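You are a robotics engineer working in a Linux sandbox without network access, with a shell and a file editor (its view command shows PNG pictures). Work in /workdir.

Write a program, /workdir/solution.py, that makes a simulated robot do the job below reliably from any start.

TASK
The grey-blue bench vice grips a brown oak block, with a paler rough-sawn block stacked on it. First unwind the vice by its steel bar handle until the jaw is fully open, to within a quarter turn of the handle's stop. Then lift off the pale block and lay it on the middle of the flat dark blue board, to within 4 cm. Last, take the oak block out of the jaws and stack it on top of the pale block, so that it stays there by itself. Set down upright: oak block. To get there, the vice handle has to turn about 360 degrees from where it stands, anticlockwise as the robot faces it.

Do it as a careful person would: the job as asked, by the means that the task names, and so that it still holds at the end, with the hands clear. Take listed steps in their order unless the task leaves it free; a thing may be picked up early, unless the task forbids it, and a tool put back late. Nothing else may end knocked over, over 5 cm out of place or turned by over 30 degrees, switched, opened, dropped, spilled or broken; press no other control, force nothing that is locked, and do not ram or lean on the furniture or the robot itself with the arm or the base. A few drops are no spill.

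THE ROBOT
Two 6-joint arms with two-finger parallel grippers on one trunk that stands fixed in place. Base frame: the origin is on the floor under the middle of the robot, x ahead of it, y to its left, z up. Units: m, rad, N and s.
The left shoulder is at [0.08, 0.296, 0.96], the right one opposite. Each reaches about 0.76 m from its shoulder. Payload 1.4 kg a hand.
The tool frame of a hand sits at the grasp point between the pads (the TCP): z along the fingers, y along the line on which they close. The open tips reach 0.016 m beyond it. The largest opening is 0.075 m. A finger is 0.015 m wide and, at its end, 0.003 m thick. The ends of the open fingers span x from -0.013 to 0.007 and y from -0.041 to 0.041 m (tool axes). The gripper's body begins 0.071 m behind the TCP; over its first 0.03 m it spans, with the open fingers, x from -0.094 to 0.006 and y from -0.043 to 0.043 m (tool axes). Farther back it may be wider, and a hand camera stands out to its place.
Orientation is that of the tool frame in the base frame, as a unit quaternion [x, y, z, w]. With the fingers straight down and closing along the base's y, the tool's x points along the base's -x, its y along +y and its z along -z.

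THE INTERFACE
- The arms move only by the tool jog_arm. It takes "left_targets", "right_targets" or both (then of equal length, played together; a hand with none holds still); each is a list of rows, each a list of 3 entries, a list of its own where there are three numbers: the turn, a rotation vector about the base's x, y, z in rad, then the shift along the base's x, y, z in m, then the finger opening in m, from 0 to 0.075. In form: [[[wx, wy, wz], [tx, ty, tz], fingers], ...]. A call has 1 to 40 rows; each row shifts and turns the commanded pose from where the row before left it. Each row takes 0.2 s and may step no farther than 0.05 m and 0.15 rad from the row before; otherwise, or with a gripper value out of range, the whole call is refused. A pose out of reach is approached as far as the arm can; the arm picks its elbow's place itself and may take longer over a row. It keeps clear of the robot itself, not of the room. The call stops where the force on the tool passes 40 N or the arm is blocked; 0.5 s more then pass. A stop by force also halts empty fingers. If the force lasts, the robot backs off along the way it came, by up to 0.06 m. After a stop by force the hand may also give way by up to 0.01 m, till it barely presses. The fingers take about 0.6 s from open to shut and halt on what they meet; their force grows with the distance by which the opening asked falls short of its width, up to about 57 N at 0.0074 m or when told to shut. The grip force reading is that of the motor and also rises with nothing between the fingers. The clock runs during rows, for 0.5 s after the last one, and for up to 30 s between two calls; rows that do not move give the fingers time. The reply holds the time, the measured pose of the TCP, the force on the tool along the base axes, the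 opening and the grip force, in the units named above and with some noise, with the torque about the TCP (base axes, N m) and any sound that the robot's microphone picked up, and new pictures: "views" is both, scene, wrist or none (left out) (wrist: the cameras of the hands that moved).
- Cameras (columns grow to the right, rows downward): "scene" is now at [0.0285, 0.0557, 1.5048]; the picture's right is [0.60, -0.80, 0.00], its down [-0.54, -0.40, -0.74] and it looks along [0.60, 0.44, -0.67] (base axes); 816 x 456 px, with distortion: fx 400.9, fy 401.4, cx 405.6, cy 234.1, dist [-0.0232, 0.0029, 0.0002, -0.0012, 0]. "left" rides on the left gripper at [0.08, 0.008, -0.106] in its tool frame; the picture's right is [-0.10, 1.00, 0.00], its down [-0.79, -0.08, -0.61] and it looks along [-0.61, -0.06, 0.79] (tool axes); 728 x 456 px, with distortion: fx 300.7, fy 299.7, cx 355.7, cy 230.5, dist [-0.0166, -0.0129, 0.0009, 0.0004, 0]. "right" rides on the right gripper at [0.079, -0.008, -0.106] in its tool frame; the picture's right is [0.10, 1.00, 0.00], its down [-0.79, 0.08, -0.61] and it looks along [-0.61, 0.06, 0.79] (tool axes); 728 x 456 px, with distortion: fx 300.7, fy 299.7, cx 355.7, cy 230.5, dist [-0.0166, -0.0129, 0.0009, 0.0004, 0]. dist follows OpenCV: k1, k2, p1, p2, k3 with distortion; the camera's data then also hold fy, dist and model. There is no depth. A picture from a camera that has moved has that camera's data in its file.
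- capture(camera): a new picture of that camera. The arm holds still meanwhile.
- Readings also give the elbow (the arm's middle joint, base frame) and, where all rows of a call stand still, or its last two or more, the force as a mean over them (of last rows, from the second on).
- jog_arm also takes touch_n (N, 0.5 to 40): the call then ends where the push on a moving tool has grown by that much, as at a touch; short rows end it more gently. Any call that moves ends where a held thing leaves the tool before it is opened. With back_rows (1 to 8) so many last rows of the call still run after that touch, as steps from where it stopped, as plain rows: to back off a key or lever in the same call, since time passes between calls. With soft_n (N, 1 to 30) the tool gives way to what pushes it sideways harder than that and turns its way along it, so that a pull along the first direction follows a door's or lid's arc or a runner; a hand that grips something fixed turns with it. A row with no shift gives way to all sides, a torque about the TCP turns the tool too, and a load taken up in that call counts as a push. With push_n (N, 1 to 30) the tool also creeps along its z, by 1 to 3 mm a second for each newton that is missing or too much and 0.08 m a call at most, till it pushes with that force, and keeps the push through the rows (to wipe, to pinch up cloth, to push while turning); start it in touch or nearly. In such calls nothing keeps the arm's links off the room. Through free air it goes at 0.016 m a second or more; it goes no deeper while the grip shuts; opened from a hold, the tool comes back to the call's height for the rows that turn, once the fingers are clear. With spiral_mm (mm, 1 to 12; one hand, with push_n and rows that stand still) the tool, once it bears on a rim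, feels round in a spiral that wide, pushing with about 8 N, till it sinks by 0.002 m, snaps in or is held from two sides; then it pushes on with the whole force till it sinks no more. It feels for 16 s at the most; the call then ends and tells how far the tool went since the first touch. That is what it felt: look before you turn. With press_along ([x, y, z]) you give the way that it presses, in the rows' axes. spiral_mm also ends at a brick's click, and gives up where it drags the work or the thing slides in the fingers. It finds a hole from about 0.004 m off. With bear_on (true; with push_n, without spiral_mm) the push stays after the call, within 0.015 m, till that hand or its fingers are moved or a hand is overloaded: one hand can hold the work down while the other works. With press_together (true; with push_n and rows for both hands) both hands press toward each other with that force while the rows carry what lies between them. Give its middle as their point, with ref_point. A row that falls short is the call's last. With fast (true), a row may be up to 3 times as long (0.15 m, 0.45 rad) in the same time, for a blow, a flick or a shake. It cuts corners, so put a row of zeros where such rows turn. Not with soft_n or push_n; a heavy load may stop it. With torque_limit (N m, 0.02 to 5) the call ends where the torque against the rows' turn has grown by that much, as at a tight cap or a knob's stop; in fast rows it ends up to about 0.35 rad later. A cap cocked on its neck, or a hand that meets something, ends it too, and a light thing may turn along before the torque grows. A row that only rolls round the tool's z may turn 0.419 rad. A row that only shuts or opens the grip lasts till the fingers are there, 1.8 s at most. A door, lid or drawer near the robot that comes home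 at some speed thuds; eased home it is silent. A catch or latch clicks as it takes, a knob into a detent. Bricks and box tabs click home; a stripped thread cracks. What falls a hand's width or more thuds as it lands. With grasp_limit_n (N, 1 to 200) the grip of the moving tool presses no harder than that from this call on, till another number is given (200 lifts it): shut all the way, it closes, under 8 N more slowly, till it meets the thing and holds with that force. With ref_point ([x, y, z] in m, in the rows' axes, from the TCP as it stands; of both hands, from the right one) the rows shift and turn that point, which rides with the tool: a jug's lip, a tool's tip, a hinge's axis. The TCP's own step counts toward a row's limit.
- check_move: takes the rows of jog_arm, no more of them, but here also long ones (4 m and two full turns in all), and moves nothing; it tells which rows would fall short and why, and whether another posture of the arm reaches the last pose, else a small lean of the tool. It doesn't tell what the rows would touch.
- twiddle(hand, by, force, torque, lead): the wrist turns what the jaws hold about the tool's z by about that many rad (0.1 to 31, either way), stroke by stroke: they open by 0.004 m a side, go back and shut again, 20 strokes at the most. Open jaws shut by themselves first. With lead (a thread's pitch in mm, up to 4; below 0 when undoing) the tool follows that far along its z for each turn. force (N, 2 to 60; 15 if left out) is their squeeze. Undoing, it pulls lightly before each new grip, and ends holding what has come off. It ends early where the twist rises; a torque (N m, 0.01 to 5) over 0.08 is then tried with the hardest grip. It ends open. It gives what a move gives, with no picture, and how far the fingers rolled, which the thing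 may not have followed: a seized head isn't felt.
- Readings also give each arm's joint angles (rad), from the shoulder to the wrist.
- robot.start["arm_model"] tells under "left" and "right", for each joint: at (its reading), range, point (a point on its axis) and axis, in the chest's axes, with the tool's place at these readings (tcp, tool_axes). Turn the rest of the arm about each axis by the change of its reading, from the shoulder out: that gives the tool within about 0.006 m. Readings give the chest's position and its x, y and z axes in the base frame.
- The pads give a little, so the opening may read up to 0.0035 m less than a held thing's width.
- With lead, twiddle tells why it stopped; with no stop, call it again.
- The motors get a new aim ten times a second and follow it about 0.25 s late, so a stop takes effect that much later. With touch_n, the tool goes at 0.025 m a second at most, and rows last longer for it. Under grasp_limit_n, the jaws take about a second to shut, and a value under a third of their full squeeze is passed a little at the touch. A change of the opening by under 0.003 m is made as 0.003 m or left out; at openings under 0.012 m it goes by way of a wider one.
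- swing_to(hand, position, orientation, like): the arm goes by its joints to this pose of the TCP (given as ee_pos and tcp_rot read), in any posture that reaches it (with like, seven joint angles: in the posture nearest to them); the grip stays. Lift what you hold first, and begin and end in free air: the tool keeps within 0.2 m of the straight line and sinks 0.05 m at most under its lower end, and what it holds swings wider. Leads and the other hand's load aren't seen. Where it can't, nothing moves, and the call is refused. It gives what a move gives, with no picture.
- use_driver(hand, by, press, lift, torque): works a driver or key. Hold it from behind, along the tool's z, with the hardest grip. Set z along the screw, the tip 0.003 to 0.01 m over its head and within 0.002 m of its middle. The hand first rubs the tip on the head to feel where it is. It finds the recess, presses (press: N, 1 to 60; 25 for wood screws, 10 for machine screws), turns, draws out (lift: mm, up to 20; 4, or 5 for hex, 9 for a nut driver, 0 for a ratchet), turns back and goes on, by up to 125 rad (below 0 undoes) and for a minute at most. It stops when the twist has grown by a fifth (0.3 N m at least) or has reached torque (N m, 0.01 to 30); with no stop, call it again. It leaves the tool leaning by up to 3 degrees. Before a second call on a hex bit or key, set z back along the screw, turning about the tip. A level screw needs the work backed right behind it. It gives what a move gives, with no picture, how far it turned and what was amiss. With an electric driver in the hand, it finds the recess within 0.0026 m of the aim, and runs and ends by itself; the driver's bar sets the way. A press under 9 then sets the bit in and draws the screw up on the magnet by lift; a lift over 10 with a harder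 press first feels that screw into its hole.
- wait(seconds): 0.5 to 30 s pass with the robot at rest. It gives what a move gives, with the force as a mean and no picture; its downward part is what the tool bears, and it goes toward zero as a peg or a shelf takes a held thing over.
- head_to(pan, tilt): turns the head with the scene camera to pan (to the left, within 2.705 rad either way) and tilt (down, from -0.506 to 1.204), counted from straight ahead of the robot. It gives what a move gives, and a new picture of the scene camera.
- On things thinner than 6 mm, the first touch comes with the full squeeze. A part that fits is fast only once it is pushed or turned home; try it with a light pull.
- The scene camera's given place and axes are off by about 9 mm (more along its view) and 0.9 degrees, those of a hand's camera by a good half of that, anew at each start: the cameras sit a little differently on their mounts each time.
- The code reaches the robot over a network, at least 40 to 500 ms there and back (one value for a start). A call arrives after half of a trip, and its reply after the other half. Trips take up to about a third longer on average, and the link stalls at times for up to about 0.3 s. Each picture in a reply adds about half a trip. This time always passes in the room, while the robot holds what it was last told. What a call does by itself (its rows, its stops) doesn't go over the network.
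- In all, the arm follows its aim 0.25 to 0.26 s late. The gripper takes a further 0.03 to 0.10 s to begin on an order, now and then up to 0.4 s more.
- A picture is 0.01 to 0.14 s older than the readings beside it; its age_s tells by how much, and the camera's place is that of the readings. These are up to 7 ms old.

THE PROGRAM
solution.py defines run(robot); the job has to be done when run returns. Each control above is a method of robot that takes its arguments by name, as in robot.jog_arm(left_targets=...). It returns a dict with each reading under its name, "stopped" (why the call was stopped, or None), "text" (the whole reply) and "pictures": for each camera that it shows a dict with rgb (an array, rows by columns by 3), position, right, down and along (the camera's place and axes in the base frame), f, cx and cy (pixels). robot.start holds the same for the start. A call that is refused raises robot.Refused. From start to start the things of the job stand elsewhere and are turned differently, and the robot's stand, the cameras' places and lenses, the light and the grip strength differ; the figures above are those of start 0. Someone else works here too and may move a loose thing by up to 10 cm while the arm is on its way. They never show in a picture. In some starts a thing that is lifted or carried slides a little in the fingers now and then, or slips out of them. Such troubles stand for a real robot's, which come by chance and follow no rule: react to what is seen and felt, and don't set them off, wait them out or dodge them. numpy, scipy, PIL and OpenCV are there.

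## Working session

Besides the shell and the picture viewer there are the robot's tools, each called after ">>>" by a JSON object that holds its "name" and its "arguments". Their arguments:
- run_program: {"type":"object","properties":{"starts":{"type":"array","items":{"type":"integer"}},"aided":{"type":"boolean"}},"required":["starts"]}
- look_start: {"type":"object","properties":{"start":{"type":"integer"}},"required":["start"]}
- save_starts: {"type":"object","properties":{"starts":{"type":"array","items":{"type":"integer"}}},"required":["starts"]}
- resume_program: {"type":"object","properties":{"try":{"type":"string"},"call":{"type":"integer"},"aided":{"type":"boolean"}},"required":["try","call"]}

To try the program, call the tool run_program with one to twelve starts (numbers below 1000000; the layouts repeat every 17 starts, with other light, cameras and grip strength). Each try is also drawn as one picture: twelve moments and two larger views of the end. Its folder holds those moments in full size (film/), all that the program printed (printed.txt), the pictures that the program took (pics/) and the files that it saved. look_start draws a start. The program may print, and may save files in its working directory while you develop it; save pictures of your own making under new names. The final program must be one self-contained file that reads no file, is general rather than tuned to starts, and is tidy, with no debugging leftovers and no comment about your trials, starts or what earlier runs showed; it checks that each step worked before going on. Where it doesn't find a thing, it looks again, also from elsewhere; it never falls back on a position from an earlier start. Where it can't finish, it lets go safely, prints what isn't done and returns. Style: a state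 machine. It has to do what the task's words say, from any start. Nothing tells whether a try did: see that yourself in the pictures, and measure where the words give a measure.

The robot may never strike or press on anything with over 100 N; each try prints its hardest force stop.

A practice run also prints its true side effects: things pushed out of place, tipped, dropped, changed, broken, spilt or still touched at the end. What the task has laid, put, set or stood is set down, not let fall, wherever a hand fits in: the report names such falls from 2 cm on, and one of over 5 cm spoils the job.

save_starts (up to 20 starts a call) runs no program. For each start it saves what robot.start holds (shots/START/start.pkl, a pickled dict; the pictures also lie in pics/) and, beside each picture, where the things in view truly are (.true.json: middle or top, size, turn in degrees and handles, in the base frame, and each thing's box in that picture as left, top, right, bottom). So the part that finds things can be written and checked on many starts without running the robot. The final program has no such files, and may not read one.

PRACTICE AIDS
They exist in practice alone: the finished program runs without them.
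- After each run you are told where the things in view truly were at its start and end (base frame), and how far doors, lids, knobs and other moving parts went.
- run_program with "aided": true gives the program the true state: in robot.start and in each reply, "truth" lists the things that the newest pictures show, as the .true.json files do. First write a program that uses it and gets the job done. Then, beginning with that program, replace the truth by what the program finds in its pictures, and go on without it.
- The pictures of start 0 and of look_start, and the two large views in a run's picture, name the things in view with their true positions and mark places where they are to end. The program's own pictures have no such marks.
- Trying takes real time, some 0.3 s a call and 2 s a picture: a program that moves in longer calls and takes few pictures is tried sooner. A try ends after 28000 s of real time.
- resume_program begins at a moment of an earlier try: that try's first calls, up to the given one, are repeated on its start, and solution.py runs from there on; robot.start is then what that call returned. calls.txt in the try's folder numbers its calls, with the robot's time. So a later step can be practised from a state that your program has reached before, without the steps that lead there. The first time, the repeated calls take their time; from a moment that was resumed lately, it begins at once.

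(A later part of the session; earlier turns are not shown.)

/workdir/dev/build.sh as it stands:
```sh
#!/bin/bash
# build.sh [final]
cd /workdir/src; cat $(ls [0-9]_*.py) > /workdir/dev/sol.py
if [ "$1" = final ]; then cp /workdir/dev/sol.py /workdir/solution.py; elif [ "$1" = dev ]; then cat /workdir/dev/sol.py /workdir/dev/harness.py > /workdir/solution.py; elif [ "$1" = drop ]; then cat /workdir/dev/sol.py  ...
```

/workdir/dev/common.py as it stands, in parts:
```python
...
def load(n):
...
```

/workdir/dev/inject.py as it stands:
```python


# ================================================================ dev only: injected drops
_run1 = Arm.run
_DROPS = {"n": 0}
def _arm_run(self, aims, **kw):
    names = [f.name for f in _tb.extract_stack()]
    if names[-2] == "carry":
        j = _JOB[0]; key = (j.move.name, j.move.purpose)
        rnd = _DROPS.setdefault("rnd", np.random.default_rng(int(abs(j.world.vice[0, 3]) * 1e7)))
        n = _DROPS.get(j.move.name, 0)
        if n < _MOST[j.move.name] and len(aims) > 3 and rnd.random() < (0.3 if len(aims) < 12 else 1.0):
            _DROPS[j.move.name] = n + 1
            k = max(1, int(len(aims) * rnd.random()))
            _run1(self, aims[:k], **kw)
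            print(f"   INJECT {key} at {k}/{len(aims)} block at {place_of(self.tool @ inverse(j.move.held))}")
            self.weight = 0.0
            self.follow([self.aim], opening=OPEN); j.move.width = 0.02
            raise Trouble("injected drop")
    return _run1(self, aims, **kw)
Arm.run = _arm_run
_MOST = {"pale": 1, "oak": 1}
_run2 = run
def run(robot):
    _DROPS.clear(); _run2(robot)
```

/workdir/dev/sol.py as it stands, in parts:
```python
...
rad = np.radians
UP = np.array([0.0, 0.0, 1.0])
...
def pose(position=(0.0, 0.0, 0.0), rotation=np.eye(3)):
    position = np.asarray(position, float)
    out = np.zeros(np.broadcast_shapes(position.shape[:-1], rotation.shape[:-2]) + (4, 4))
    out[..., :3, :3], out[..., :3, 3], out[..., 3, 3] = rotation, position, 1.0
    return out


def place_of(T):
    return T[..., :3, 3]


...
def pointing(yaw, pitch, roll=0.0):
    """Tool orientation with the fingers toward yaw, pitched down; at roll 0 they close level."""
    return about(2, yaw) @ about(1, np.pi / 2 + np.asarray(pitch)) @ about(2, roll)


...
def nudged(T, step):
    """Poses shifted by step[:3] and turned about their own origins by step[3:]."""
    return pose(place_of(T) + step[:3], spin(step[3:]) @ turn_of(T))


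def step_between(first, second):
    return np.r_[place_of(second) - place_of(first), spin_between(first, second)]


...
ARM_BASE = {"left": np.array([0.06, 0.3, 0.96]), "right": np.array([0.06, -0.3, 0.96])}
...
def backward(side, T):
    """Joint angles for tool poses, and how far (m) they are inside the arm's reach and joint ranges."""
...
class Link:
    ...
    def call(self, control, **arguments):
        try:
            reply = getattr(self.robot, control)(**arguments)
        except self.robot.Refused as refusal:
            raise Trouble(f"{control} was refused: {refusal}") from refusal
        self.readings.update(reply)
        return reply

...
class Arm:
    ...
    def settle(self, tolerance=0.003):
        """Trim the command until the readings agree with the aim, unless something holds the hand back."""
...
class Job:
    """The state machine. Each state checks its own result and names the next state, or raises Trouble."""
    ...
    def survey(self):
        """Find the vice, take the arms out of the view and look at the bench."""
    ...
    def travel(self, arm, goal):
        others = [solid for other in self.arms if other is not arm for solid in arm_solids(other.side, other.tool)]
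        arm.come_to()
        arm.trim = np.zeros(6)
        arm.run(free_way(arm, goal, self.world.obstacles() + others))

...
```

```bash
cd /workdir; cat dev/common.py | head -40; cat > dev/blocked.py <<'EOF'
import sys,glob,pickle,numpy as np
sys.path.insert(0,'/workdir/dev')
from sol import *
np.set_printoptions(precision=3,suppress=True,linewidth=200)
out=[]
for d in sorted(glob.glob('/workdir/runs/0[01][0189]_*')):
    try: L=pickle.load(open(d+'/log.pkl','rb'))
    except Exception as e: print(d,e); continue
    cmd={}; prev={}
    for k,(c,a,r) in enumerate(L['calls']):
        tool=lambda s,r=r: pose(r[f'{s}_ee_pos'],Rotation.from_quat(r[f'{s}_tcp_rot']).as_matrix())
        if not cmd and 'left_ee_pos' in r:
            v=L['views'][0]['readings']
            cmd={s:tool(s,v) for s in ARM_BASE}; prev=dict(cmd)
        if c!='jog_arm': continue
        s='left' if 'left_targets' in a else 'right'
        T=cmd[s]
        for w,t,o in a[s+'_targets']: T=nudged(T,np.r_[t,w])
        m=tool(s); blocked=bool(r['stopped']) and 'blocked' in r['stopped']
        e=step_between(prev[s] if blocked else m,T); mv=step_between(prev[s],m)
        dq=backward(s,T)[0]-backward(s,prev[s] if blocked else m)[0]
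        if blocked or not (r['stopped'] or 'out of reach' in r['text']):
            out.append((np.linalg.norm(e[:3])*1000,np.degrees(np.linalg.norm(e[3:])),blocked,d[-12:],k+1,len(a[s+'_targets']),np.linalg.norm(mv[:3])*1000,dq))
        cmd[s]=m if (r['stopped'] or 'out of reach' in r['text']) else T
        prev[s]=m
print(len(out))
for o in sorted(out,key=lambda o:-o[0])[:60]: print(f"{o[0]:.1f}mm {o[1]:.1f}deg {'BLOCKED' if o[2] else ''} {o[3]} #{o[4]} n={o[5]} moved={o[6]:.1f}",o[7])
print()
for o in out:
    if o[2]: print(f"{o[0]:.1f}mm {o[1]:.1f}deg {'BLOCKED' if o[2] else ''} {o[3]} #{o[4]} n={o[5]} moved={o[6]:.1f}",o[7])
EOF
bash dev/build.sh; python dev/blocked.py
```

```text
import sys,time,json,pickle,os; sys.path.insert(0,'/workdir/dev')
from viz import Canvas,sheet
from lay import LAY
from sol import *
np.set_printoptions(precision=3,suppress=True,linewidth=200)
def tool_of(r,h): return pose(r[h+'_ee_pos'],Rotation.from_quat(r[h+'_tcp_rot']).as_matrix())
def screens(r,cam):
    if cam!='scene': return hand_outlines(tool_of(r,cam),r[cam+'_width'],.003)
    return [c for h in ARM_BASE for c in hand_outlines(tool_of(r,h),r[h+'_width'],.008)+[s.corners(.01) for s in arm_solids(h,tool_of(r,h))]]
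def start(i): return pickle.load(open(f'/workdir/shots/{i}/start.pkl','rb'))
def true_vice(i): L=LAY[i%17]; return flat(np.r_[L['oak'][:2],.9],L['yaw'])
import glob
def load(n):
    n,st=(str(n).split('_')+['*'])[:2]
    d=glob.glob(f'/workdir/runs/{int(n):03d}_start{st}')[0]; L=pickle.load(open(d+'/log.pkl','rb')); L['dir']=d
    if 'fingers' not in L['views'][0]:
        if not os.path.exists(d+'/fingers.pkl'):
            r=R(); r.start=start(int(d.split('start')[-1])); k=Link(r)
            for s in ARM_BASE: k.find_fingers(s,r.start['pictures'][s])
            pickle.dump({s:f.__dict__ for s,f in k.fingers.items()},open(d+'/fingers.pkl','wb'))
        for V in L['views']: V['fingers']=pickle.load(open(d+'/fingers.pkl','rb'))
    return L
def picture(V): return dict(V['pic'],rgb=cv2.imdecode(V['jpg'],cv2.IMREAD_COLOR))
class R: pass
def link_of(V):
    r=R(); r.start=V['readings']; return Link(r)
def view_of(V):
    k=link_of(V)
    if V.get('fingers'): k.fingers={s:Fit(**dict(f,found=1.)) for s,f in V['fingers'].items()}
    return k.view(V['camera'],picture(V))
def world_of(V):
    w=World(V["world"]["vice"]); d=dict(V["world"])
    if "slant" in d: d["first_slant"]=d.pop("slant")-d["turned"]
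    w.__dict__.update(d); return w
def draw_solid(c,s,col=(0,255,0)):
    from viz import boxedges
    c.edges(boxedges(-s.half,s.half),place_of(s.frame),turn_of(s.frame),col)
def canvas(V,roi=None,k=2):
    p=picture(V); p={k_:(np.array(x) if isinstance(x,list) else x) for k_,x in p.items()}
    if V['camera']!='scene':
2945
82.6mm 9.0deg BLOCKED /011_start74 #86 n=4 moved=1.3 [-0.    -0.053 -0.083 -0.021  0.     0.002]
74.0mm 9.8deg BLOCKED /009_start21 #95 n=2 moved=12.9 [-0.007 -0.066 -0.037 -0.07  -0.002 -0.004]
65.5mm 9.7deg  /008_start15 #105 n=2 moved=15.1 [ 0.007 -0.054 -0.022 -0.094 -0.006  0.001]
65.3mm 7.7deg BLOCKED /011_start74 #85 n=4 moved=3.0 [ 0.003 -0.046 -0.053 -0.029  0.004  0.034]
65.1mm 9.0deg  /009_start21 #94 n=5 moved=15.2 [-0.005 -0.054 -0.032 -0.073 -0.001 -0.003]
63.7mm 9.2deg  /011_start55 #92 n=6 moved=16.0 [-0.005 -0.059 -0.017 -0.085 -0.005 -0.003]
61.3mm 9.3deg  /011_start50 #97 n=2 moved=4.7 [ 0.004 -0.038 -0.049 -0.077  0.005 -0.   ]
59.9mm 9.2deg  /009_start33 #133 n=2 moved=1.7 [ 0.005 -0.052 -0.024 -0.083  0.026  0.004]
59.9mm 9.3deg  /009_start33 #132 n=2 moved=1.1 [ 0.006 -0.053 -0.019 -0.089  0.024  0.001]
59.7mm 9.6deg  /011_start55 #98 n=2 moved=7.1 [-0.005 -0.053 -0.005 -0.108 -0.014 -0.011]
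59.6mm 11.3deg BLOCKED /011_start57 #96 n=2 moved=23.3 [ 0.019 -0.034  0.009 -0.167  0.04   0.04 ]
58.8mm 9.2deg  /011_start55 #95 n=2 moved=1.7 [ 0.002 -0.059  0.    -0.101 -0.016 -0.012]
58.4mm 9.0deg  /011_start55 #96 n=2 moved=3.0 [ 0.001 -0.058 -0.002 -0.097 -0.01  -0.012]
57.8mm 8.7deg  /011_start54 #94 n=2 moved=16.0 [-0.    -0.035 -0.054 -0.069  0.012 -0.012]
57.4mm 8.8deg  /008_start15 #106 n=2 moved=14.4 [ 0.004 -0.045 -0.019 -0.088 -0.008 -0.003]
55.4mm 9.1deg  /011_start48 #104 n=2 moved=3.0 [ 0.002 -0.05  -0.024 -0.085  0.01  -0.006]
55.4mm 9.3deg  /009_start28 #117 n=2 moved=4.7 [-0.006 -0.033 -0.042 -0.089  0.004 -0.011]
55.3mm 8.6deg  /011_start50 #99 n=1 moved=4.5 [-0.001 -0.036 -0.036 -0.079  0.001 -0.006]
55.1mm 8.3deg  /011_start54 #93 n=6 moved=42.1 [-0.002 -0.023 -0.071 -0.057  0.011 -0.011]
54.8mm 8.1deg  /011_start49 #95 n=7 moved=63.7 [ 0.    -0.046 -0.03  -0.06   0.018  0.009]
54.7mm 9.8deg  /010_start41 #135 n=2 moved=2.8 [ 0.001  0.041  0.024  0.105  0.032 -0.017]
54.5mm 8.4deg  /011_start50 #96 n=2 moved=9.8 [ 0.004 -0.03  -0.047 -0.068  0.002  0.001]
54.3mm 8.7deg  /009_start33 #131 n=2 moved=3.7 [ 0.006 -0.055 -0.002 -0.095  0.012 -0.001]
53.6mm 8.8deg  /009_start33 #130 n=1 moved=6.9 [ 0.007 -0.056  0.003 -0.101  0.006  0.001]
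52.4mm 8.5deg  /009_start28 #116 n=3 moved=13.9 [-0.006 -0.031 -0.046 -0.073  0.002 -0.011]
52.2mm 8.7deg  /009_start25 #103 n=2 moved=4.2 [ 0.003 -0.046 -0.024 -0.081 -0.003 -0.004]
52.1mm 9.3deg  /010_start41 #136 n=2 moved=5.3 [ 0.003  0.025  0.045  0.089  0.04  -0.027]
51.9mm 8.0deg  /011_start50 #100 n=7 moved=26.3 [ 0.    -0.032 -0.036 -0.073  0.002 -0.006]
51.8mm 8.7deg  /009_start33 #134 n=6 moved=22.4 [ 0.003 -0.051  0.002 -0.101  0.019  0.002]
51.8mm 8.6deg  /011_start48 #103 n=2 moved=2.8 [ 0.002 -0.048 -0.018 -0.084  0.016 -0.005]
51.7mm 8.4deg  /011_start52 #92 n=2 moved=5.3 [ 0.002 -0.043 -0.034 -0.069 -0.005 -0.008]
51.3mm 8.8deg  /008_start15 #101 n=25 moved=260.7 [ 0.005 -0.01  -0.044 -0.098 -0.008 -0.007]
50.4mm 8.0deg  /011_start52 #93 n=2 moved=3.4 [ 0.001 -0.04  -0.041 -0.058 -0.006 -0.007]
50.3mm 9.0deg  /011_start74 #78 n=2 moved=5.2 [ 0.005 -0.018 -0.019 -0.117  0.007  0.027]
50.3mm 8.6deg  /011_start57 #93 n=27 moved=229.3 [-0.01  -0.022 -0.018 -0.109 -0.004  0.026]
50.2mm 8.7deg  /009_start29 #80 n=1 moved=10.4 [ 0.002 -0.058 -0.007 -0.089 -0.001 -0.012]
50.2mm 8.5deg  /009_start25 #102 n=2 moved=5.1 [ 0.006 -0.046 -0.018 -0.084 -0.003 -0.003]
50.1mm 8.4deg  s/008_start7 #76 n=2 moved=3.4 [ 0.007 -0.041 -0.02  -0.087  0.017 -0.008]
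50.0mm 8.5deg  /011_start58 #75 n=1 moved=9.2 [ 0.002 -0.054 -0.001 -0.092 -0.002 -0.002]
50.0mm 8.6deg  /011_start55 #94 n=19 moved=224.6 [ 0.003 -0.04  -0.    -0.108 -0.011 -0.01 ]
49.9mm 8.3deg  /011_start58 #76 n=2 moved=4.7 [-0.    -0.045 -0.017 -0.084 -0.003 -0.005]
49.9mm 8.4deg  s/008_start7 #75 n=1 moved=6.8 [ 0.006 -0.044 -0.017 -0.086  0.015 -0.001]
49.7mm 7.9deg  /009_start22 #99 n=1 moved=5.1 [ 0.004 -0.035 -0.028 -0.074 -0.004 -0.014]
49.3mm 8.5deg  /008_start15 #102 n=2 moved=6.3 [ 0.005 -0.014 -0.036 -0.097 -0.004 -0.01 ]
49.2mm 8.5deg BLOCKED /011_start49 #98 n=2 moved=25.8 [-0.01  -0.034 -0.024 -0.071 -0.076 -0.02 ]
49.0mm 8.3deg  /011_start48 #102 n=5 moved=27.5 [-0.    -0.048 -0.012 -0.086  0.01  -0.005]
48.6mm 8.7deg  /011_start74 #76 n=27 moved=227.6 [-0.005 -0.015 -0.023 -0.11   0.002  0.028]
48.5mm 8.2deg  /011_start52 #91 n=2 moved=13.3 [ 0.004 -0.046 -0.018 -0.078 -0.006 -0.008]
48.4mm 8.5deg  /009_start29 #81 n=2 moved=9.0 [ 0.002 -0.053 -0.009 -0.087  0.008 -0.009]
48.4mm 8.4deg  /011_start49 #96 n=21 moved=241.8 [ 0.002 -0.018 -0.028 -0.099 -0.008 -0.007]
47.9mm 8.5deg  /011_start74 #79 n=2 moved=6.2 [ 0.002 -0.017 -0.022 -0.104  0.003  0.037]
47.8mm 8.2deg  /011_start48 #105 n=6 moved=24.9 [ 0.003 -0.042 -0.013 -0.089  0.01  -0.006]
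47.6mm 8.9deg  /011_start57 #94 n=2 moved=3.9 [-0.007 -0.024 -0.002 -0.125  0.007  0.039]
46.7mm 7.9deg  /009_start29 #89 n=4 moved=19.6 [-0.005 -0.048 -0.02  -0.071 -0.003 -0.005]
46.6mm 7.8deg  /009_start26 #76 n=1 moved=5.3 [ 0.006 -0.038 -0.016 -0.082  0.008 -0.005]
46.5mm 7.6deg  s/008_start7 #77 n=6 moved=26.4 [ 0.006 -0.041 -0.017 -0.077  0.017 -0.009]
46.5mm 7.7deg  /009_start26 #77 n=7 moved=27.8 [ 0.006 -0.052  0.006 -0.089  0.013 -0.004]
46.4mm 9.3deg  /009_start23 #92 n=2 moved=4.6 [ 0.001 -0.    -0.027 -0.134 -0.007 -0.026]
46.2mm 7.6deg  /011_start56 #95 n=1 moved=3.9 [ 0.006 -0.038 -0.012 -0.084  0.001 -0.009]
45.8mm 5.4deg BLOCKED /011_start49 #102 n=2 moved=11.0 [ 0.004 -0.045 -0.031 -0.018  0.011  0.003]

74.0mm 9.8deg BLOCKED /009_start21 #95 n=2 moved=12.9 [-0.007 -0.066 -0.037 -0.07  -0.002 -0.004]
49.2mm 8.5deg BLOCKED /011_start49 #98 n=2 moved=25.8 [-0.01  -0.034 -0.024 -0.071 -0.076 -0.02 ]
45.8mm 5.4deg BLOCKED /011_start49 #102 n=2 moved=11.0 [ 0.004 -0.045 -0.031 -0.018  0.011  0.003]
59.6mm 11.3deg BLOCKED /011_start57 #96 n=2 moved=23.3 [ 0.019 -0.034  0.009 -0.167  0.04   0.04 ]
35.6mm 4.3deg BLOCKED /011_start57 #102 n=2 moved=28.2 [-0.003 -0.055  0.029 -0.049 -0.013  0.002]
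65.3mm 7.7deg BLOCKED /011_start74 #85 n=4 moved=3.0 [ 0.003 -0.046 -0.053 -0.029  0.004  0.034]
82.6mm 9.0deg BLOCKED /011_start74 #86 n=4 moved=1.3 [-0.    -0.053 -0.083 -0.021  0.     0.002]
```

```bash
cd /workdir; cat > dev/blocked.py <<'EOF'
import sys,glob,pickle,numpy as np
sys.path.insert(0,'/workdir/dev')
from sol import *
np.set_printoptions(precision=3,suppress=True,linewidth=200)
out=[]
for d in sorted(glob.glob('/workdir/runs/0*')):
    if int(d.split('/')[-1][:3])<int(sys.argv[1]): continue
    try: L=pickle.load(open(d+'/log.pkl','rb'))
    except Exception as e: print(d,e); continue
    cmd={}; prev={}; stops={'left':0,'right':0}; tprev=0
    for k,(c,a,r) in enumerate(L['calls']):
        tool=lambda s,r=r: pose(r[f'{s}_ee_pos'],Rotation.from_quat(r[f'{s}_tcp_rot']).as_matrix())
        if not cmd and 'left_ee_pos' in r:
            v=L['views'][0]['readings']
            cmd={s:tool(s,v) for s in ARM_BASE}; prev=dict(cmd)
        dt=r.get('time_s',tprev)-tprev; tprev=r.get('time_s',tprev)
        if c!='jog_arm': continue
        s='left' if 'left_targets' in a else 'right'
        T=cmd[s]
        for w,t,o in a[s+'_targets']: T=nudged(T,np.r_[t,w])
        m=tool(s); blocked=bool(r['stopped']) and 'blocked' in r['stopped']
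        e=step_between(prev[s] if blocked else m,T); mv=step_between(prev[s],m); cs=step_between(cmd[s],T)
        if blocked or not (r['stopped'] or 'out of reach' in r['text']):
            out.append((np.linalg.norm(e[:3])*1000,np.degrees(np.linalg.norm(e[3:])),blocked,d[-12:],k+1,len(a[s+'_targets']),mv[:3]*1000,cs[:3]*1000,stops[s],dt,e[:3]*1000,np.degrees(cs[3:])))
        if r['stopped'] or 'out of reach' in r['text']: stops[s]+=1
        cmd[s]=m if (r['stopped'] or 'out of reach' in r['text']) else T
        prev[s]=m
print(len(out))
def show(o): print(f"{o[0]:.1f}mm {o[1]:.1f}deg {'BLOCKED' if o[2] else ''} {o[3]} #{o[4]} n={o[5]} stops={o[8]} dt={o[9]:.1f} e={o[10].round()} moved={o[6].round()} cmdstep={o[7].round()} {o[11].round(1)}")
for o in sorted(out,key=lambda o:-o[0])[:int(sys.argv[2])]:
    if not o[2]: show(o)
print()
for o in out:
    if o[2]: show(o)
EOF
python dev/blocked.py 7 32; python dev/show.py 11_74 76 88 | cut -c1-200;  python dev/show.py 9_21 92 97 | cut -c1-200
```

```text
3707
85.0mm 16.2deg  s/007_start3 #117 n=2 stops=0 dt=1.0 e=[  8. -34.  78.] moved=[-0. -0.  2.] cmdstep=[-1.  0.  8.] [-0.8  0.1 -0.7]
84.6mm 16.7deg  s/007_start3 #118 n=2 stops=0 dt=1.1 e=[  8. -34.  77.] moved=[ 0. -0.  0.] cmdstep=[-0.  0. -0.] [-0.8  0.1 -0.1]
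79.9mm 15.0deg  s/007_start3 #116 n=2 stops=0 dt=1.0 e=[  8. -34.  72.] moved=[-2. -1.  6.] cmdstep=[-3.  0. 16.] [-0.5 -0.  -0.9]
79.8mm 16.9deg  s/007_start1 #131 n=2 stops=0 dt=1.1 e=[ 29. -36.  65.] moved=[ 0. -0.  1.] cmdstep=[1. 0. 3.] [-0.4  0.  -0.1]
77.8mm 16.4deg  s/007_start1 #130 n=2 stops=0 dt=1.1 e=[ 28. -36.  63.] moved=[ 0. -1.  4.] cmdstep=[ 0.  0. 14.] [-0.9  0.  -0.2]
72.2mm 13.8deg  s/007_start3 #115 n=2 stops=0 dt=1.0 e=[  9. -36.  62.] moved=[-0. -1.  2.] cmdstep=[-3. -6. 18.] [-0.1 -1.7 -0.6]
69.8mm 15.3deg  s/007_start1 #129 n=2 stops=0 dt=1.0 e=[ 27. -37.  52.] moved=[ 0. -0.  2.] cmdstep=[ 1.  0. 16.] [-0.8 -1.2 -0. ]
65.5mm 9.7deg  /008_start15 #105 n=2 stops=0 dt=2.3 e=[ 4.  5. 65.] moved=[ -4.   8. -12.] cmdstep=[-10.  10.   5.] [ 1.1 -0.   1.8]
65.1mm 9.0deg  /009_start21 #94 n=5 stops=0 dt=1.6 e=[ 1. -4. 65.] moved=[ 1.  0. 15.] cmdstep=[-3.  1. 42.] [-0.3 -1.   0. ]
64.3mm 13.0deg  /007_start15 #270 n=2 stops=5 dt=1.1 e=[  2. -20.  61.] moved=[ 0. -0.  0.] cmdstep=[-1. -1.  9.] [-0.5 -1.4  0. ]
63.7mm 9.2deg  /011_start55 #92 n=6 stops=0 dt=1.8 e=[ 1. -3. 64.] moved=[ 1.  0. 16.] cmdstep=[-3.  1. 42.] [-0.3 -1.   0. ]
63.1mm 12.5deg  /007_start15 #308 n=2 stops=6 dt=1.1 e=[ 12. -19.  59.] moved=[-1. -0.  1.] cmdstep=[-2. -2.  9.] [-0.3 -0.6 -0.4]
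61.3mm 9.3deg  /011_start50 #97 n=2 stops=0 dt=1.1 e=[11.  6. 60.] moved=[ 0. -1.  4.] cmdstep=[ 0. -2. 11.] [ 0.6 -0.9 -0.3]
60.9mm 5.2deg  s/007_start7 #99 n=2 stops=2 dt=1.0 e=[ 23. -37. -43.] moved=[ 1. -1. -4.] cmdstep=[  9. -11.  -9.] [ 0.4  0.1 -1.9]
60.8mm 5.9deg  s/007_start7 #116 n=2 stops=3 dt=1.0 e=[ 24. -34. -44.] moved=[ 1. -1. -4.] cmdstep=[ 11. -11. -11.] [ 0.9 -0.  -1.8]
59.9mm 9.2deg  /009_start33 #133 n=2 stops=2 dt=1.4 e=[ 9.  2. 59.] moved=[ 0. -0.  2.] cmdstep=[-0. -1.  2.] [ 0.   0.1 -0.5]
59.9mm 9.3deg  /009_start33 #132 n=2 stops=2 dt=1.3 e=[ 9.  3. 59.] moved=[ 0. -0.  1.] cmdstep=[ 1. -2.  7.] [ 0.  -0.9 -0.7]
59.7mm 9.6deg  /011_start55 #98 n=2 stops=0 dt=2.1 e=[ 2. -1. 60.] moved=[-4.  6. -0.] cmdstep=[-3.  2.  1.] [-0.3 -0.9  2.5]
59.6mm 13.7deg  s/007_start1 #128 n=2 stops=0 dt=1.1 e=[ 27. -37.  38.] moved=[0. 0. 1.] cmdstep=[ 1. -2. 18.] [-0.7 -2.7 -1. ]
58.9mm 5.1deg  s/007_start7 #85 n=2 stops=1 dt=1.0 e=[ 28. -27. -44.] moved=[ 1. -1. -4.] cmdstep=[10. -9. -9.] [ 0.8 -0.1 -1.6]
58.8mm 9.2deg  /011_start55 #95 n=2 stops=0 dt=1.0 e=[ 1.  3. 59.] moved=[-1. -0. -2.] cmdstep=[-3.  0.  7.] [-0.3 -0.8  0.2]
58.4mm 9.0deg  /011_start55 #96 n=2 stops=0 dt=1.1 e=[ 1.  2. 58.] moved=[-2.  2.  1.] cmdstep=[-2.  0.  1.] [-0.2  0.3  0.2]
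57.8mm 8.7deg  /011_start54 #94 n=2 stops=0 dt=1.1 e=[ 2. -3. 58.] moved=[ 1. -0. 16.] cmdstep=[-1.  1. 19.] [-0.7 -2.2  0.3]
57.4mm 8.8deg  /008_start15 #106 n=2 stops=0 dt=1.1 e=[ 4.  4. 57.] moved=[-3.  2. 14.] cmdstep=[-3.  0.  6.] [-0.2 -0.1 -0. ]
56.3mm 11.8deg  s/007_start3 #114 n=5 stops=0 dt=1.6 e=[ 12. -30.  46.] moved=[-0. -0.  3.] cmdstep=[-1.  0. 30.] [-0. -0. -0.]

65.2mm 11.7deg BLOCKED /007_start15 #233 n=2 stops=4 dt=1.6 e=[  9. -16.  63.] moved=[-1.  1. -2.] cmdstep=[ 2.  1. 15.] [-0.7 -2.3 -0.2]
73.2mm 14.4deg BLOCKED /007_start15 #271 n=2 stops=5 dt=1.5 e=[  2. -21.  70.] moved=[-2.  2. -6.] cmdstep=[-1. -1.  9.] [-0.5 -1.4  0. ]
71.3mm 12.7deg BLOCKED /007_start15 #309 n=2 stops=6 dt=1.5 e=[ 11. -22.  67.] moved=[  3. -11.  13.] cmdstep=[-1. -2.  8.] [-0.4  0.  -0.5]
74.0mm 9.8deg BLOCKED /009_start21 #95 n=2 stops=0 dt=1.6 e=[-0. -4. 74.] moved=[ -5.   2. -12.] cmdstep=[-2. -0.  9.] [-0.2 -0.7 -0. ]
49.2mm 8.5deg BLOCKED /011_start49 #98 n=2 stops=0 dt=2.7 e=[ 4.  6. 49.] moved=[ -9.   6. -23.] cmdstep=[-5.  3.  1.] [-0.3  0.9  3.3]
45.8mm 5.4deg BLOCKED /011_start49 #102 n=2 stops=1 dt=1.6 e=[ 1.  1. 46.] moved=[ -5.  -0. -10.] cmdstep=[ 1.  2. 14.] [ 0.1 -1.1 -0. ]
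59.6mm 11.3deg BLOCKED /011_start57 #96 n=2 stops=1 dt=2.6 e=[-0.  9. 59.] moved=[ -1.   8. -22.] cmdstep=[-0. 13. 12.] [ 0.1 -2.4 -0.4]
35.6mm 4.3deg BLOCKED /011_start57 #102 n=2 stops=2 dt=1.5 e=[-7.  1. 35.] moved=[ -4.  -1. -28.] cmdstep=[-1. -1. -2.] [-0.2  0.6  0.6]
65.3mm 7.7deg BLOCKED /011_start74 #85 n=4 stops=1 dt=1.9 e=[-2.  3. 65.] moved=[-0. -1. -3.] cmdstep=[-3.  0. 34.] [-0.1 -0.8 -0. ]
82.6mm 9.0deg BLOCKED /011_start74 #86 n=4 stops=2 dt=2.1 e=[-2.  0. 83.] moved=[-1.  0.  1.] cmdstep=[-2.  0. 83.] [-0.7 -9.   0. ]
 #76 carry l n=27 t=207.0 p=[0.767 0.219 1.051] e=[-1 0 2] [-1 -1 0] w=0.044 F=[-3.9, 2.0, -1.8] m=35
 #77 capture carry
 truth pale[0.818, 0.225, 0.941]y85t0 oak[0.824, 0.217, 1.023]y174t3 board[0.835, 0.219, 0.909]y54t0 h1.3
 fit v11 see_held oak [0.818 0.211 1.024] y-5.8 t1.1 -true=[-5 -6 1] moved=[-1 -9 -3] [0.2 0.2 -0.4] found=0.96 col=0.93 n=60 merit=0.70
 fit v11 search pale [0.821 0.220 0.936] y-5.3 t0.2 -true=[3 -4 -4] moved=[1 0 0] [0 0.2 -0.1] found=0.95 col=0.55 n=82 merit=0.52
 -> PLACE cpu=1.1 turned=362 slant=362 lbias=[-7 4 20][-0.2 -4.6 -1.3] rbias=[-7 4 20][0 0 0]
== PLACE
 #78 place/move l n=2 t=209.0 p=[0.768 0.224 1.053] e=[-1 -4 2] [-1 -1 -1] w=0.044 F=[-14.1, 0.8, -5.4] m=34
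 #79 place/settle/hold l n=2 t=210.0 p=[0.770 0.230 1.053] e=[0 2 2] [0 -1 0] w=0.044 F=[-4.2, -0.4, -2.8] m=34
 #80 place/move l n=7 t=212.1 p=[0.771 0.230 1.030] e=[2 2 9] [0 -1 0] w=0.044 F=[-1.6, -0.2, -1.0] m=44
 #81 place/set_down/hold l n=5 t=213.7 p=[0.771 0.230 1.027] e=[2 2 6] [0 -1 0] w=0.044 F=[1.8, -0.6, 3.1] m=44
 #82 place/set_down/move l n=3 t=214.9 p=[0.771 0.230 1.027] e=[2 3 14] [0 -2 0] w=0.044 F=[1.2, 0.0, 3.6] m=46
 #83 capture place
 truth pale[0.818, 0.225, 0.942]y85t0 oak[0.828, 0.224, 1.004]y175t3 board[0.835, 0.219, 0.909]y54t0 h1.3
 fit v12 see_held oak [0.832 0.222 0.995] y-4.5 t0.1 -true=[5 -1 -9] moved=[9 -1 1] [-0.1 -0.1 0.3] found=0.73 col=0.95 n=54 merit=0.40
 fit v12 see_held oak [0.841 0.222 0.995] y-5.0 t0.4 -true=[13 -1 -9] moved=[6 -4 1] [0 -0.4 -0.2] found=0.89 col=0.95 n=54 merit=0.60
 #84 place/lift/hold l n=4 t=217.3 p=[0.771 0.230 1.030] e=[2 2 17] [0 -3 0] w=0.044 F=[-1.9, -0.2, -1.1] m=46
 #85 place/lift/move l n=4 t=219.2 p=[0.771 0.229 1.027] e=[1 1 -6] [0 0 0] w=0.044 F=[1.2, 0.3, 0.1] m=40
 !! stopped in row 4 (left hand): the arm was blocked; the commanded pose is now the measured one ['stopped in row 4 (left hand): the arm was blocked;
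place: the left arm stopped: stopped in row 4 (left hand): the arm was blocked; the commanded pose is now the measured one
 -> RECOVER cpu=0.9 turned=362 slant=362 lbias=[-7 4 20][-0.2 -4.6 -1.3] rbias=[-7 4 20][0 0 0]
== RECOVER
 -> CARRY cpu=0.0 turned=362 slant=362 lbias=[-7 4 20][-0.2 -4.6 -1.3] rbias=[-7 4 20][0 0 0]
== CARRY
 #86 carry l n=4 t=221.3 p=[0.769 0.229 1.027] e=[-1 0 -19] [0 3 0] w=0.044 F=[-1.3, -0.2, -0.4] m=34
 !! stopped in row 4 (left hand): the arm was blocked; the commanded pose is now the measured one ['stopped in row 4 (left hand): the arm was blocked;
carry: the left arm stopped: stopped in row 4 (left hand): the arm was blocked; the commanded pose is now the measured one
 -> RECOVER cpu=0.2 turned=362 slant=362 lbias=[-7 4 20][-0.2 -4.6 -1.3] rbias=[-7 4 20][0 0 0]
== RECOVER
 #87 free_hand/set_down/hold l n=5 t=222.9 p=[0.770 0.229 1.027] e=[1 0 0] [0 0 0] w=0.044 F=[0.5, -0.1, 0.0] m=34
 #88 free_hand/set_down/move l n=3 t=224.2 p=[0.771 0.229 1.026] e=[1 0 7] [0 -1 0] w=0.044 F=[2.4, -0.3, 1.5] m=37
 #92 draw_out/grip/hold l n=1 t=227.5 p=[0.692 0.057 0.994] e=[0 1 0] [0 0 0] w=0.044 F=[-5.7, 2.4, 0.1] m=52
 #93 pick/hold l n=4 t=229.0 p=[0.693 0.056 0.996] e=[0 1 2] [0 0 0] w=0.044 F=[-10.6, 3.3, -4.0] m=52
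 #94 pick/move l n=5 t=230.6 p=[0.694 0.057 1.011] e=[1 1 -12] [0 1 0] w=0.044 F=[-0.2, -0.1, -7.3] m=42
 #95 pick/settle/hold l n=2 t=232.2 p=[0.689 0.059 0.999] e=[-4 3 -24] [1 4 1] w=0.044 F=[-0.5, 0.0, -1.3] m=42
 !! stopped in row 2 (left hand): the arm was blocked; the commanded pose is now the measured one ['stopped in row 2 (left hand): the arm was blocked;
pick: the left arm stopped: stopped in row 2 (left hand): the arm was blocked; the commanded pose is now the measured one
 -> RECOVER cpu=5.2 turned=356 slant=356 lbias=[-21 -5 15][-3.4 -5.2 -1] rbias=[-6 3 5][0.5 2.3 0.9]
== RECOVER
 #96 free_hand/set_down/hold l n=5 t=233.9 p=[0.691 0.059 0.998] e=[2 0 -1] [0 0 0] w=0.044 F=[0.1, 0.2, -2.0] m=42
 #97 free_hand/set_down/move l n=3 t=235.1 p=[0.691 0.058 0.996] e=[2 -1 5] [0 -1 0] w=0.044 F=[-2.3, 1.4, -0.6] m=45
```

```bash
cd /workdir; cat > dev/exp_block.py <<'EOF'

def run(robot):
    np.set_printoptions(precision=3, suppress=True, linewidth=200)
    j = Job(robot); j.survey(); w = j.world; arm = j.arms[0]
    b = place_of(w.places["board"]); yaw = np.arctan2(b[1] - 0.3, b[0] - 0.06)
    top = pose(b + 0.07 * UP, pointing(yaw, rad(30)))
    j.travel(arm, top); arm.settle()
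    cmd = [arm.command]
    def jog(steps, tag):
        t = j.link.readings["time_s"]; before = j.link.tool("left")
        rows = [[list(map(float, s[3:])) if len(s) > 3 else [0, 0, 0], list(map(float, s[:3])), 0.0] for s in steps]
        r = j.link.call("jog_arm", left_targets=rows)
        for s in rows: cmd[0] = nudged(cmd[0], np.r_[s[1], s[0]])
        e = step_between(j.link.tool("left"), cmd[0]); mv = step_between(before, j.link.tool("left"))
        print(tag, f"n={len(rows)} dt={r['time_s']-t:.1f} lag={np.linalg.norm(e[:3])*1000:.0f} {(e[:3]*1000).round()} {np.degrees(np.linalg.norm(e[3:])):.1f}deg moved={(mv[:3]*1000).round()} F={r['left_ft_force']}", (r["stopped"] or "")[:55])
        if r["stopped"]: cmd[0] = j.link.tool("left")
        return r["stopped"]
    def home():
        st = step_between(cmd[0], start); jog([st / 8] * 8 + [np.zeros(6)], "home")
    start = cmd[0]; Z = (0, 0, 0)
    jog([(0, 0, -0.008)] * 8, "down")
    for k in range(16):
        if jog([(0, 0, -0.005), Z], "step"): break
    home(); jog([(0, 0, -0.008)] * 8, "down")
    jog([(0, 0, -0.009)] * 9 + [Z] * 12 + [(0, 0, 0.009)] * 9, "deep hold back")
    home(); jog([(0, 0, -0.008)] * 8, "down")
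    jog([(0, 0, -0.009)] * 9 + [Z] * 2 + [(0, 0, 0.009)] * 4, "deep short back")
    home(); jog([(0, 0, -0.008)] * 8, "down")
    jog([(0, 0, -0.009)] * 9 + [(0, 0, 0.002), (0, 0, -0.002)] * 6 + [(0, 0, 0.009)] * 9, "deep wiggle back")
    home(); jog([(0, 0, -0.008)] * 8, "down")
    jog([(0, 0, -0.009)] * 14 + [(0, 0, 0.009)] * 14, "deeper back")
    home()
EOF
cat dev/sol.py dev/exp_block.py > solution.py
```

```text
(no output)
```

>>> {"name": "run_program", "arguments": {"starts": [57], "aided": true}}

```text
start 57: the program ran to its end; ended at 73 s after 22 calls; force stops 2, the hardest at 40 N; side effects: none; picture: runs/012_start57/film.png
truly, at the start (base frame, m): vice handle middle [0.473, -0.02, 0.955], turned to 360.2 degrees (shut 0.0, open 2000.0); rough sawn block middle [0.62, -0.02, 1.052], turned 90.0 degrees; door blank offcut middle [0.835, 0.219, 0.909], turned 54.0 degrees; oak block middle [0.622, -0.02, 0.995], turned 90.0 degrees; vice jaw middle [0.553, -0.02, 0.975], slid to 0.009 (shut 0.0, open 0.05); shelf with loose edging middle [0.7, -0.52, 0.972], turned -90.0 degrees; hinge cup mark middle [0.803, 0.243, 0.918], slid to 0.0 (shut 0.0, open 0.012)
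truly, at the end (base frame, m): vice handle middle [0.473, -0.02, 0.955], turned to 360.2 degrees (shut 0.0, open 2000.0); rough sawn block middle [0.62, -0.02, 1.052], turned 90.0 degrees; door blank offcut middle [0.862, 0.21, 0.909], turned 60.0 degrees; oak block middle [0.622, -0.02, 0.995], turned 90.0 degrees; hinge cup mark middle [0.827, 0.23, 0.918], slid to 0.0 (shut 0.0, open 0.012); disc sander stop button middle [0.838, 0.436, 0.955], slid to -0.0 (shut 0.0, open 0.003); disc sander start button middle [0.838, 0.472, 0.955], slid to -0.0 (shut 0.0, open 0.003); vice jaw middle [0.553, -0.02, 0.975], slid to 0.009 (shut 0.0, open 0.05); extractor blast gate middle [1.009, 0.518, 1.2], slid to 0.0 (shut 0.0, open 0.085); edging iron plug middle [1.147, -0.1, 1.08], turned -90.0 degrees
truly, parts that move: vice handle turns from 0 (shut) to 2000 (open) degrees: 360.2 at the start, 360.2 to 360.2 on the way, 360.2 at the end; vice jaw slides from 0 (shut) to 50 (open) mm: 9 at the start, 9 to 9 on the way, 9 at the end; hinge cup mark slides from 0 (shut) to 12 (open) mm: 0 at the start, 0 to 0 on the way, 0 at the end; disc sander stop button slides from 0 (shut) to 3 (open) mm: -0 at the start, -0 to -0 on the way, -0 at the end; disc sander start button slides from 0 (shut) to 3 (open) mm: -0 at the start, -0 to -0 on the way, -0 at the end; extractor blast gate slides from 0 (shut) to 85 (open) mm: 0 at the start, 0 to 0 on the way, 0 at the end; sanding disc turns from 0 (shut) to 360 (open) degrees: 0 at the start, 0 to 0 on the way, 0 at the end
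down n=8 dt=2.2 lag=144 [  -9.  -13. -143.] 15.6deg moved=[ 2. -9.  7.] F=[-12.4, 3.3, 17.2] 
step n=2 dt=1.5 lag=167 [  -7.  -15. -166.] 17.9deg moved=[-2.  2. 18.] F=[-17.1, 2.4, 2.0] stopped in row 2 (left hand): the arm was blocked (hand
home n=9 dt=2.5 lag=98 [ -8.  -9. -97.] 14.3deg moved=[ 1. -7.  0.] F=[-25.4, 4.8, 8.2] 
down n=8 dt=0.9 lag=130 [ -10.   -9. -129.] 11.8deg moved=[  2.   1. -32.] F=[10.2, -1.1, -1.4] stopped in row 2 (left hand): the force on the tool pas
deep hold back n=30 dt=6.6 lag=26 [  5.  -2. -25.] 1.4deg moved=[-5.  2. 25.] F=[-17.3, 2.3, -0.7] 
home n=9 dt=2.4 lag=75 [ -3.  -8. -74.] 10.0deg moved=[ -2.  -3. -16.] F=[11.8, -0.7, 3.8] 
down n=8 dt=2.2 lag=141 [  -3.   -7. -141.] 13.8deg moved=[ 0. -0.  3.] F=[-7.9, 1.9, 14.7] 
deep short back n=15 dt=4.0 lag=217 [  -1.   -7. -217.] 29.8deg moved=[-2. -0. 32.] F=[-9.7, 1.5, 3.3] stopped in row 15 (left hand): the arm was blocked (han
home n=9 dt=2.4 lag=74 [ -9.  -3. -73.] 10.0deg moved=[  8.  -4. -35.] F=[-23.7, 3.9, 7.3] 
down n=8 dt=1.9 lag=164 [  -6.   -5. -164.] 13.1deg moved=[-3.  2. 26.] F=[-9.5, 1.2, 0.7] stopped in row 7 (left hand): the force on the tool pas
deep wiggle back n=30 dt=6.6 lag=19 [  2.   0. -18.] 2.3deg moved=[-2. -0. 18.] F=[-12.2, 1.7, -0.4] 
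home n=9 dt=2.4 lag=74 [ -4.  -4. -73.] 9.8deg moved=[ -0.  -1. -45.] F=[7.4, -0.5, 6.4] 
down n=8 dt=2.2 lag=144 [  -5.   -3. -144.] 15.6deg moved=[ 2. -1.  6.] F=[-4.9, 1.8, 15.1] 
deeper back n=28 dt=2.6 lag=189 [   1.   -5. -189.] 34.4deg moved=[-7.  2. 45.] F=[-23.5, 2.1, 2.6] stopped in row 11 (left hand): the arm was blocked (han
home n=9 dt=2.4 lag=106 [  -5.   -1. -106.] 12.5deg moved=[  6.  -4. -19.] F=[-30.5, 5.0, 6.6]
```

```bash
cd /workdir; ls runs/012_start57; cat runs/012_start57/calls.txt | cut -c1-330 | tail -18; echo; grep -n "blocked" runs/011_start57/calls.txt runs/011_start74/calls.txt runs/011_start49/calls.txt | cut -c1-400; python - <<'EOF'
import pickle,numpy as np,sys
sys.path.insert(0,'dev')
from sol import *
np.set_printoptions(precision=3,suppress=True,linewidth=200)
for d,ks in (('011_start57',(93,94,96,97,101,102)),('011_start74',(84,85,86)),('011_start49',(96,98,101,102)),('009_start21',(94,95))):
    L=pickle.load(open(f'runs/{d}/log.pkl','rb'))
    for k in ks:
        c,a,r=L['calls'][k-1]
        print(d,k,r['left_joint angles'] if 'left_joint angles' in r else [x for x in r], bool(r['stopped']))
    print(r['text'])
EOF
```

```text
calls.txt
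film
film.png
pics
printed.txt
solution.py
5 27.8 s jog_arm
6 28.8 s jog_arm
7 29.8 s jog_arm
8 32.0 s jog_arm
9 33.5 s jog_arm
10 36.0 s jog_arm
11 36.9 s jog_arm
12 43.5 s jog_arm
13 45.9 s jog_arm
14 48.1 s jog_arm
15 52.1 s jog_arm
16 54.5 s jog_arm
17 56.4 s jog_arm
18 63.0 s jog_arm
19 65.4 s jog_arm
20 67.6 s jog_arm
21 70.2 s jog_arm
22 72.6 s jog_arm

011_start57 93 [0.105, 0.817, 0.0, 1.075, -0.295, 1.583, 0.033] False
011_start57 94 [0.11, 0.817, 0.0, 1.077, -0.307, 1.581, 0.03] False
011_start57 96 [0.091, 0.824, 0.0, 1.108, -0.297, 1.548, 0.026] True
011_start57 97 [0.091, 0.817, 0.0, 1.031, -0.278, 1.546, 0.026] False
011_start57 101 [0.086, 0.82, 0.0, 1.093, -0.372, 1.543, 0.019] False
011_start57 102 [0.089, 0.826, 0.0, 1.121, -0.326, 1.55, 0.017] True
time_s: 237.0
left_ee_pos: [0.7586, 0.2331, 1.0488]
left_tcp_rot: [0.033, 0.724, -0.045, 0.688]
left_ft_force: [-3.1, 0.4, -1.2]
left_moment: [0.08, 0.3, 0.0]
left_width: 0.0446
left_grasp_force: 57.4
left_joint angles: [0.089, 0.826, 0.0, 1.121, -0.326, 1.55, 0.017]
left_elbow: [0.2732, 0.2811, 1.1389]
right_ee_pos: [0.3507, -0.4204, 1.2742]
right_tcp_rot: [0.16, 0.793, -0.113, 0.576]
right_ft_force: [0.5, -0.2, -0.3]
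right_moment: [-0.01, -0.01, -0.02]
right_width: 0.0749
right_grasp_force: 0.1
right_joint angles: [-0.393, -0.36, 0.0, 1.354, 0.892, 1.573, 0.005]
right_elbow: [-0.0071, -0.272, 1.2069]
left joints allow a turn about the tool's z of: [1.92, -1.92]
chest position: [-0.0001, -0.0001, 0.96]
chest axes: [[1.0, 0.0, 0.0], [0.0, 1.0, 0.0], [0.0, 0.0, 1.0]]
head pan, tilt: [0.099, 0.681]
stops so far: 2
stopped in row 2 (left hand): the arm was blocked; the commanded pose is now the measured one
011_start74 84 [0.089, 0.85, 0.0, 1.168, -0.494, 1.552, -0.005] False
011_start74 85 [0.089, 0.848, 0.0, 1.133, -0.408, 1.55, -0.009] True
011_start74 86 [0.091, 0.846, 0.0, 1.084, -0.304, 1.552, -0.009] True
time_s: 221.3
left_ee_pos: [0.7625, 0.234, 1.0474]
left_tcp_rot: [0.042, 0.725, -0.034, 0.686]
left_ft_force: [-1.3, -0.2, -0.4]
left_moment: [0.03, 0.02, 0.01]
left_width: 0.0449
left_grasp_force: 57.0
left_joint angles: [0.091, 0.846, 0.0, 1.084, -0.304, 1.552, -0.009]
left_elbow: [0.2772, 0.2802, 1.1351]
right_ee_pos: [0.3497, -0.4215, 1.2765]
right_tcp_rot: [0.161, 0.793, -0.115, 0.576]
right_ft_force: [-0.4, -0.1, 0.8]
right_moment: [-0.02, 0.0, 0.0]
right_width: 0.075
right_grasp_force: 0.0
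right_joint angles: [-0.398, -0.354, 0.0, 1.339, 0.902, 1.571, 0.002]
right_elbow: [-0.0058, -0.272, 1.208]
left joints allow a turn about the tool's z of: [1.92, -1.92]
chest position: [0.0001, 0.0001, 0.9602]
chest axes: [[1.0, 0.0, 0.0], [0.0, 1.0, 0.0], [0.0, 0.0, 1.0]]
head pan, tilt: [0.108, 0.667]
stops so far: 2
stopped in row 4 (left hand): the arm was blocked; the commanded pose is now the measured one
011_start49 96 [0.007, 0.574, 0.0, 1.349, -0.106, 1.646, -0.017] False
011_start49 98 [0.012, 0.581, 0.0, 1.356, -0.033, 1.707, -0.007] True
011_start49 101 [0.012, 0.578, 0.0, 1.311, 0.023, 1.709, -0.005] False
011_start49 102 [0.009, 0.583, 0.0, 1.302, 0.075, 1.696, -0.005] True
time_s: 262.2
left_ee_pos: [0.6815, 0.3153, 1.0306]
left_tcp_rot: [-0.029, 0.829, 0.052, 0.556]
left_ft_force: [-0.9, 0.0, -0.6]
left_moment: [-0.03, 0.0, -0.03]
left_width: 0.0448
left_grasp_force: 54.1
left_joint angles: [0.009, 0.583, 0.0, 1.302, 0.075, 1.696, -0.005]
left_elbow: [0.2252, 0.298, 1.1799]
right_ee_pos: [0.3524, -0.4248, 1.2709]
right_tcp_rot: [0.164, 0.786, -0.124, 0.583]
right_ft_force: [0.3, 0.1, 0.1]
right_moment: [-0.01, 0.01, -0.02]
right_width: 0.0746
right_grasp_force: 0.2
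right_joint angles: [-0.393, -0.379, 0.0, 1.408, 0.838, 1.593, 0.002]
right_elbow: [-0.0122, -0.27, 1.205]
left joints allow a turn about the tool's z of: [1.92, -2.094]
chest position: [0.0, -0.0001, 0.96]
chest axes: [[1.0, 0.0, 0.0], [0.0, 1.0, 0.0], [0.0, 0.0, 1.0]]
head pan, tilt: [0.201, 0.656]
stops so far: 2
stopped in row 2 (left hand): the arm was blocked; the commanded pose is now the measured one
009_start21 94 [0.262, 0.757, 0.0, 1.211, -0.199, 1.035, -0.117] False
009_start21 95 [0.262, 0.754, 0.0, 1.215, -0.14, 1.038, -0.119] True
time_s: 232.2
left_ee_pos: [0.6686, 0.0542, 1.0144]
left_tcp_rot: [0.302, 0.72, -0.25, 0.573]
left_ft_force: [-0.5, 0.0, -1.3]
left_moment: [0.03, 0.05, 0.04]
left_width: 0.0447
left_grasp_force: 53.9
left_joint angles: [0.262, 0.754, 0.0, 1.215, -0.14, 1.038, -0.119]
left_elbow: [0.254, 0.248, 1.1519]
right_ee_pos: [0.3487, -0.4214, 1.276]
right_tcp_rot: [0.153, 0.809, -0.115, 0.556]
right_ft_force: [0.4, 0.8, 0.0]
right_moment: [-0.03, 0.03, 0.01]
right_width: 0.0748
right_grasp_force: 0.0
right_joint angles: [-0.4, -0.311, 0.0, 1.262, 0.981, 1.56, -0.021]
right_elbow: [0.0041, -0.2761, 1.2111]
left joints allow a turn about the tool's z of: [1.92, -2.094]
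chest position: [-0.0001, -0.0002, 0.96]
chest axes: [[1.0, 0.0, 0.0], [0.0, 1.0, 0.0], [0.0, 0.0, 1.0]]
head pan, tilt: [0.188, 0.644]
stops so far: 1
stopped in row 2 (left hand): the arm was blocked; the commanded pose is now the measured one
```

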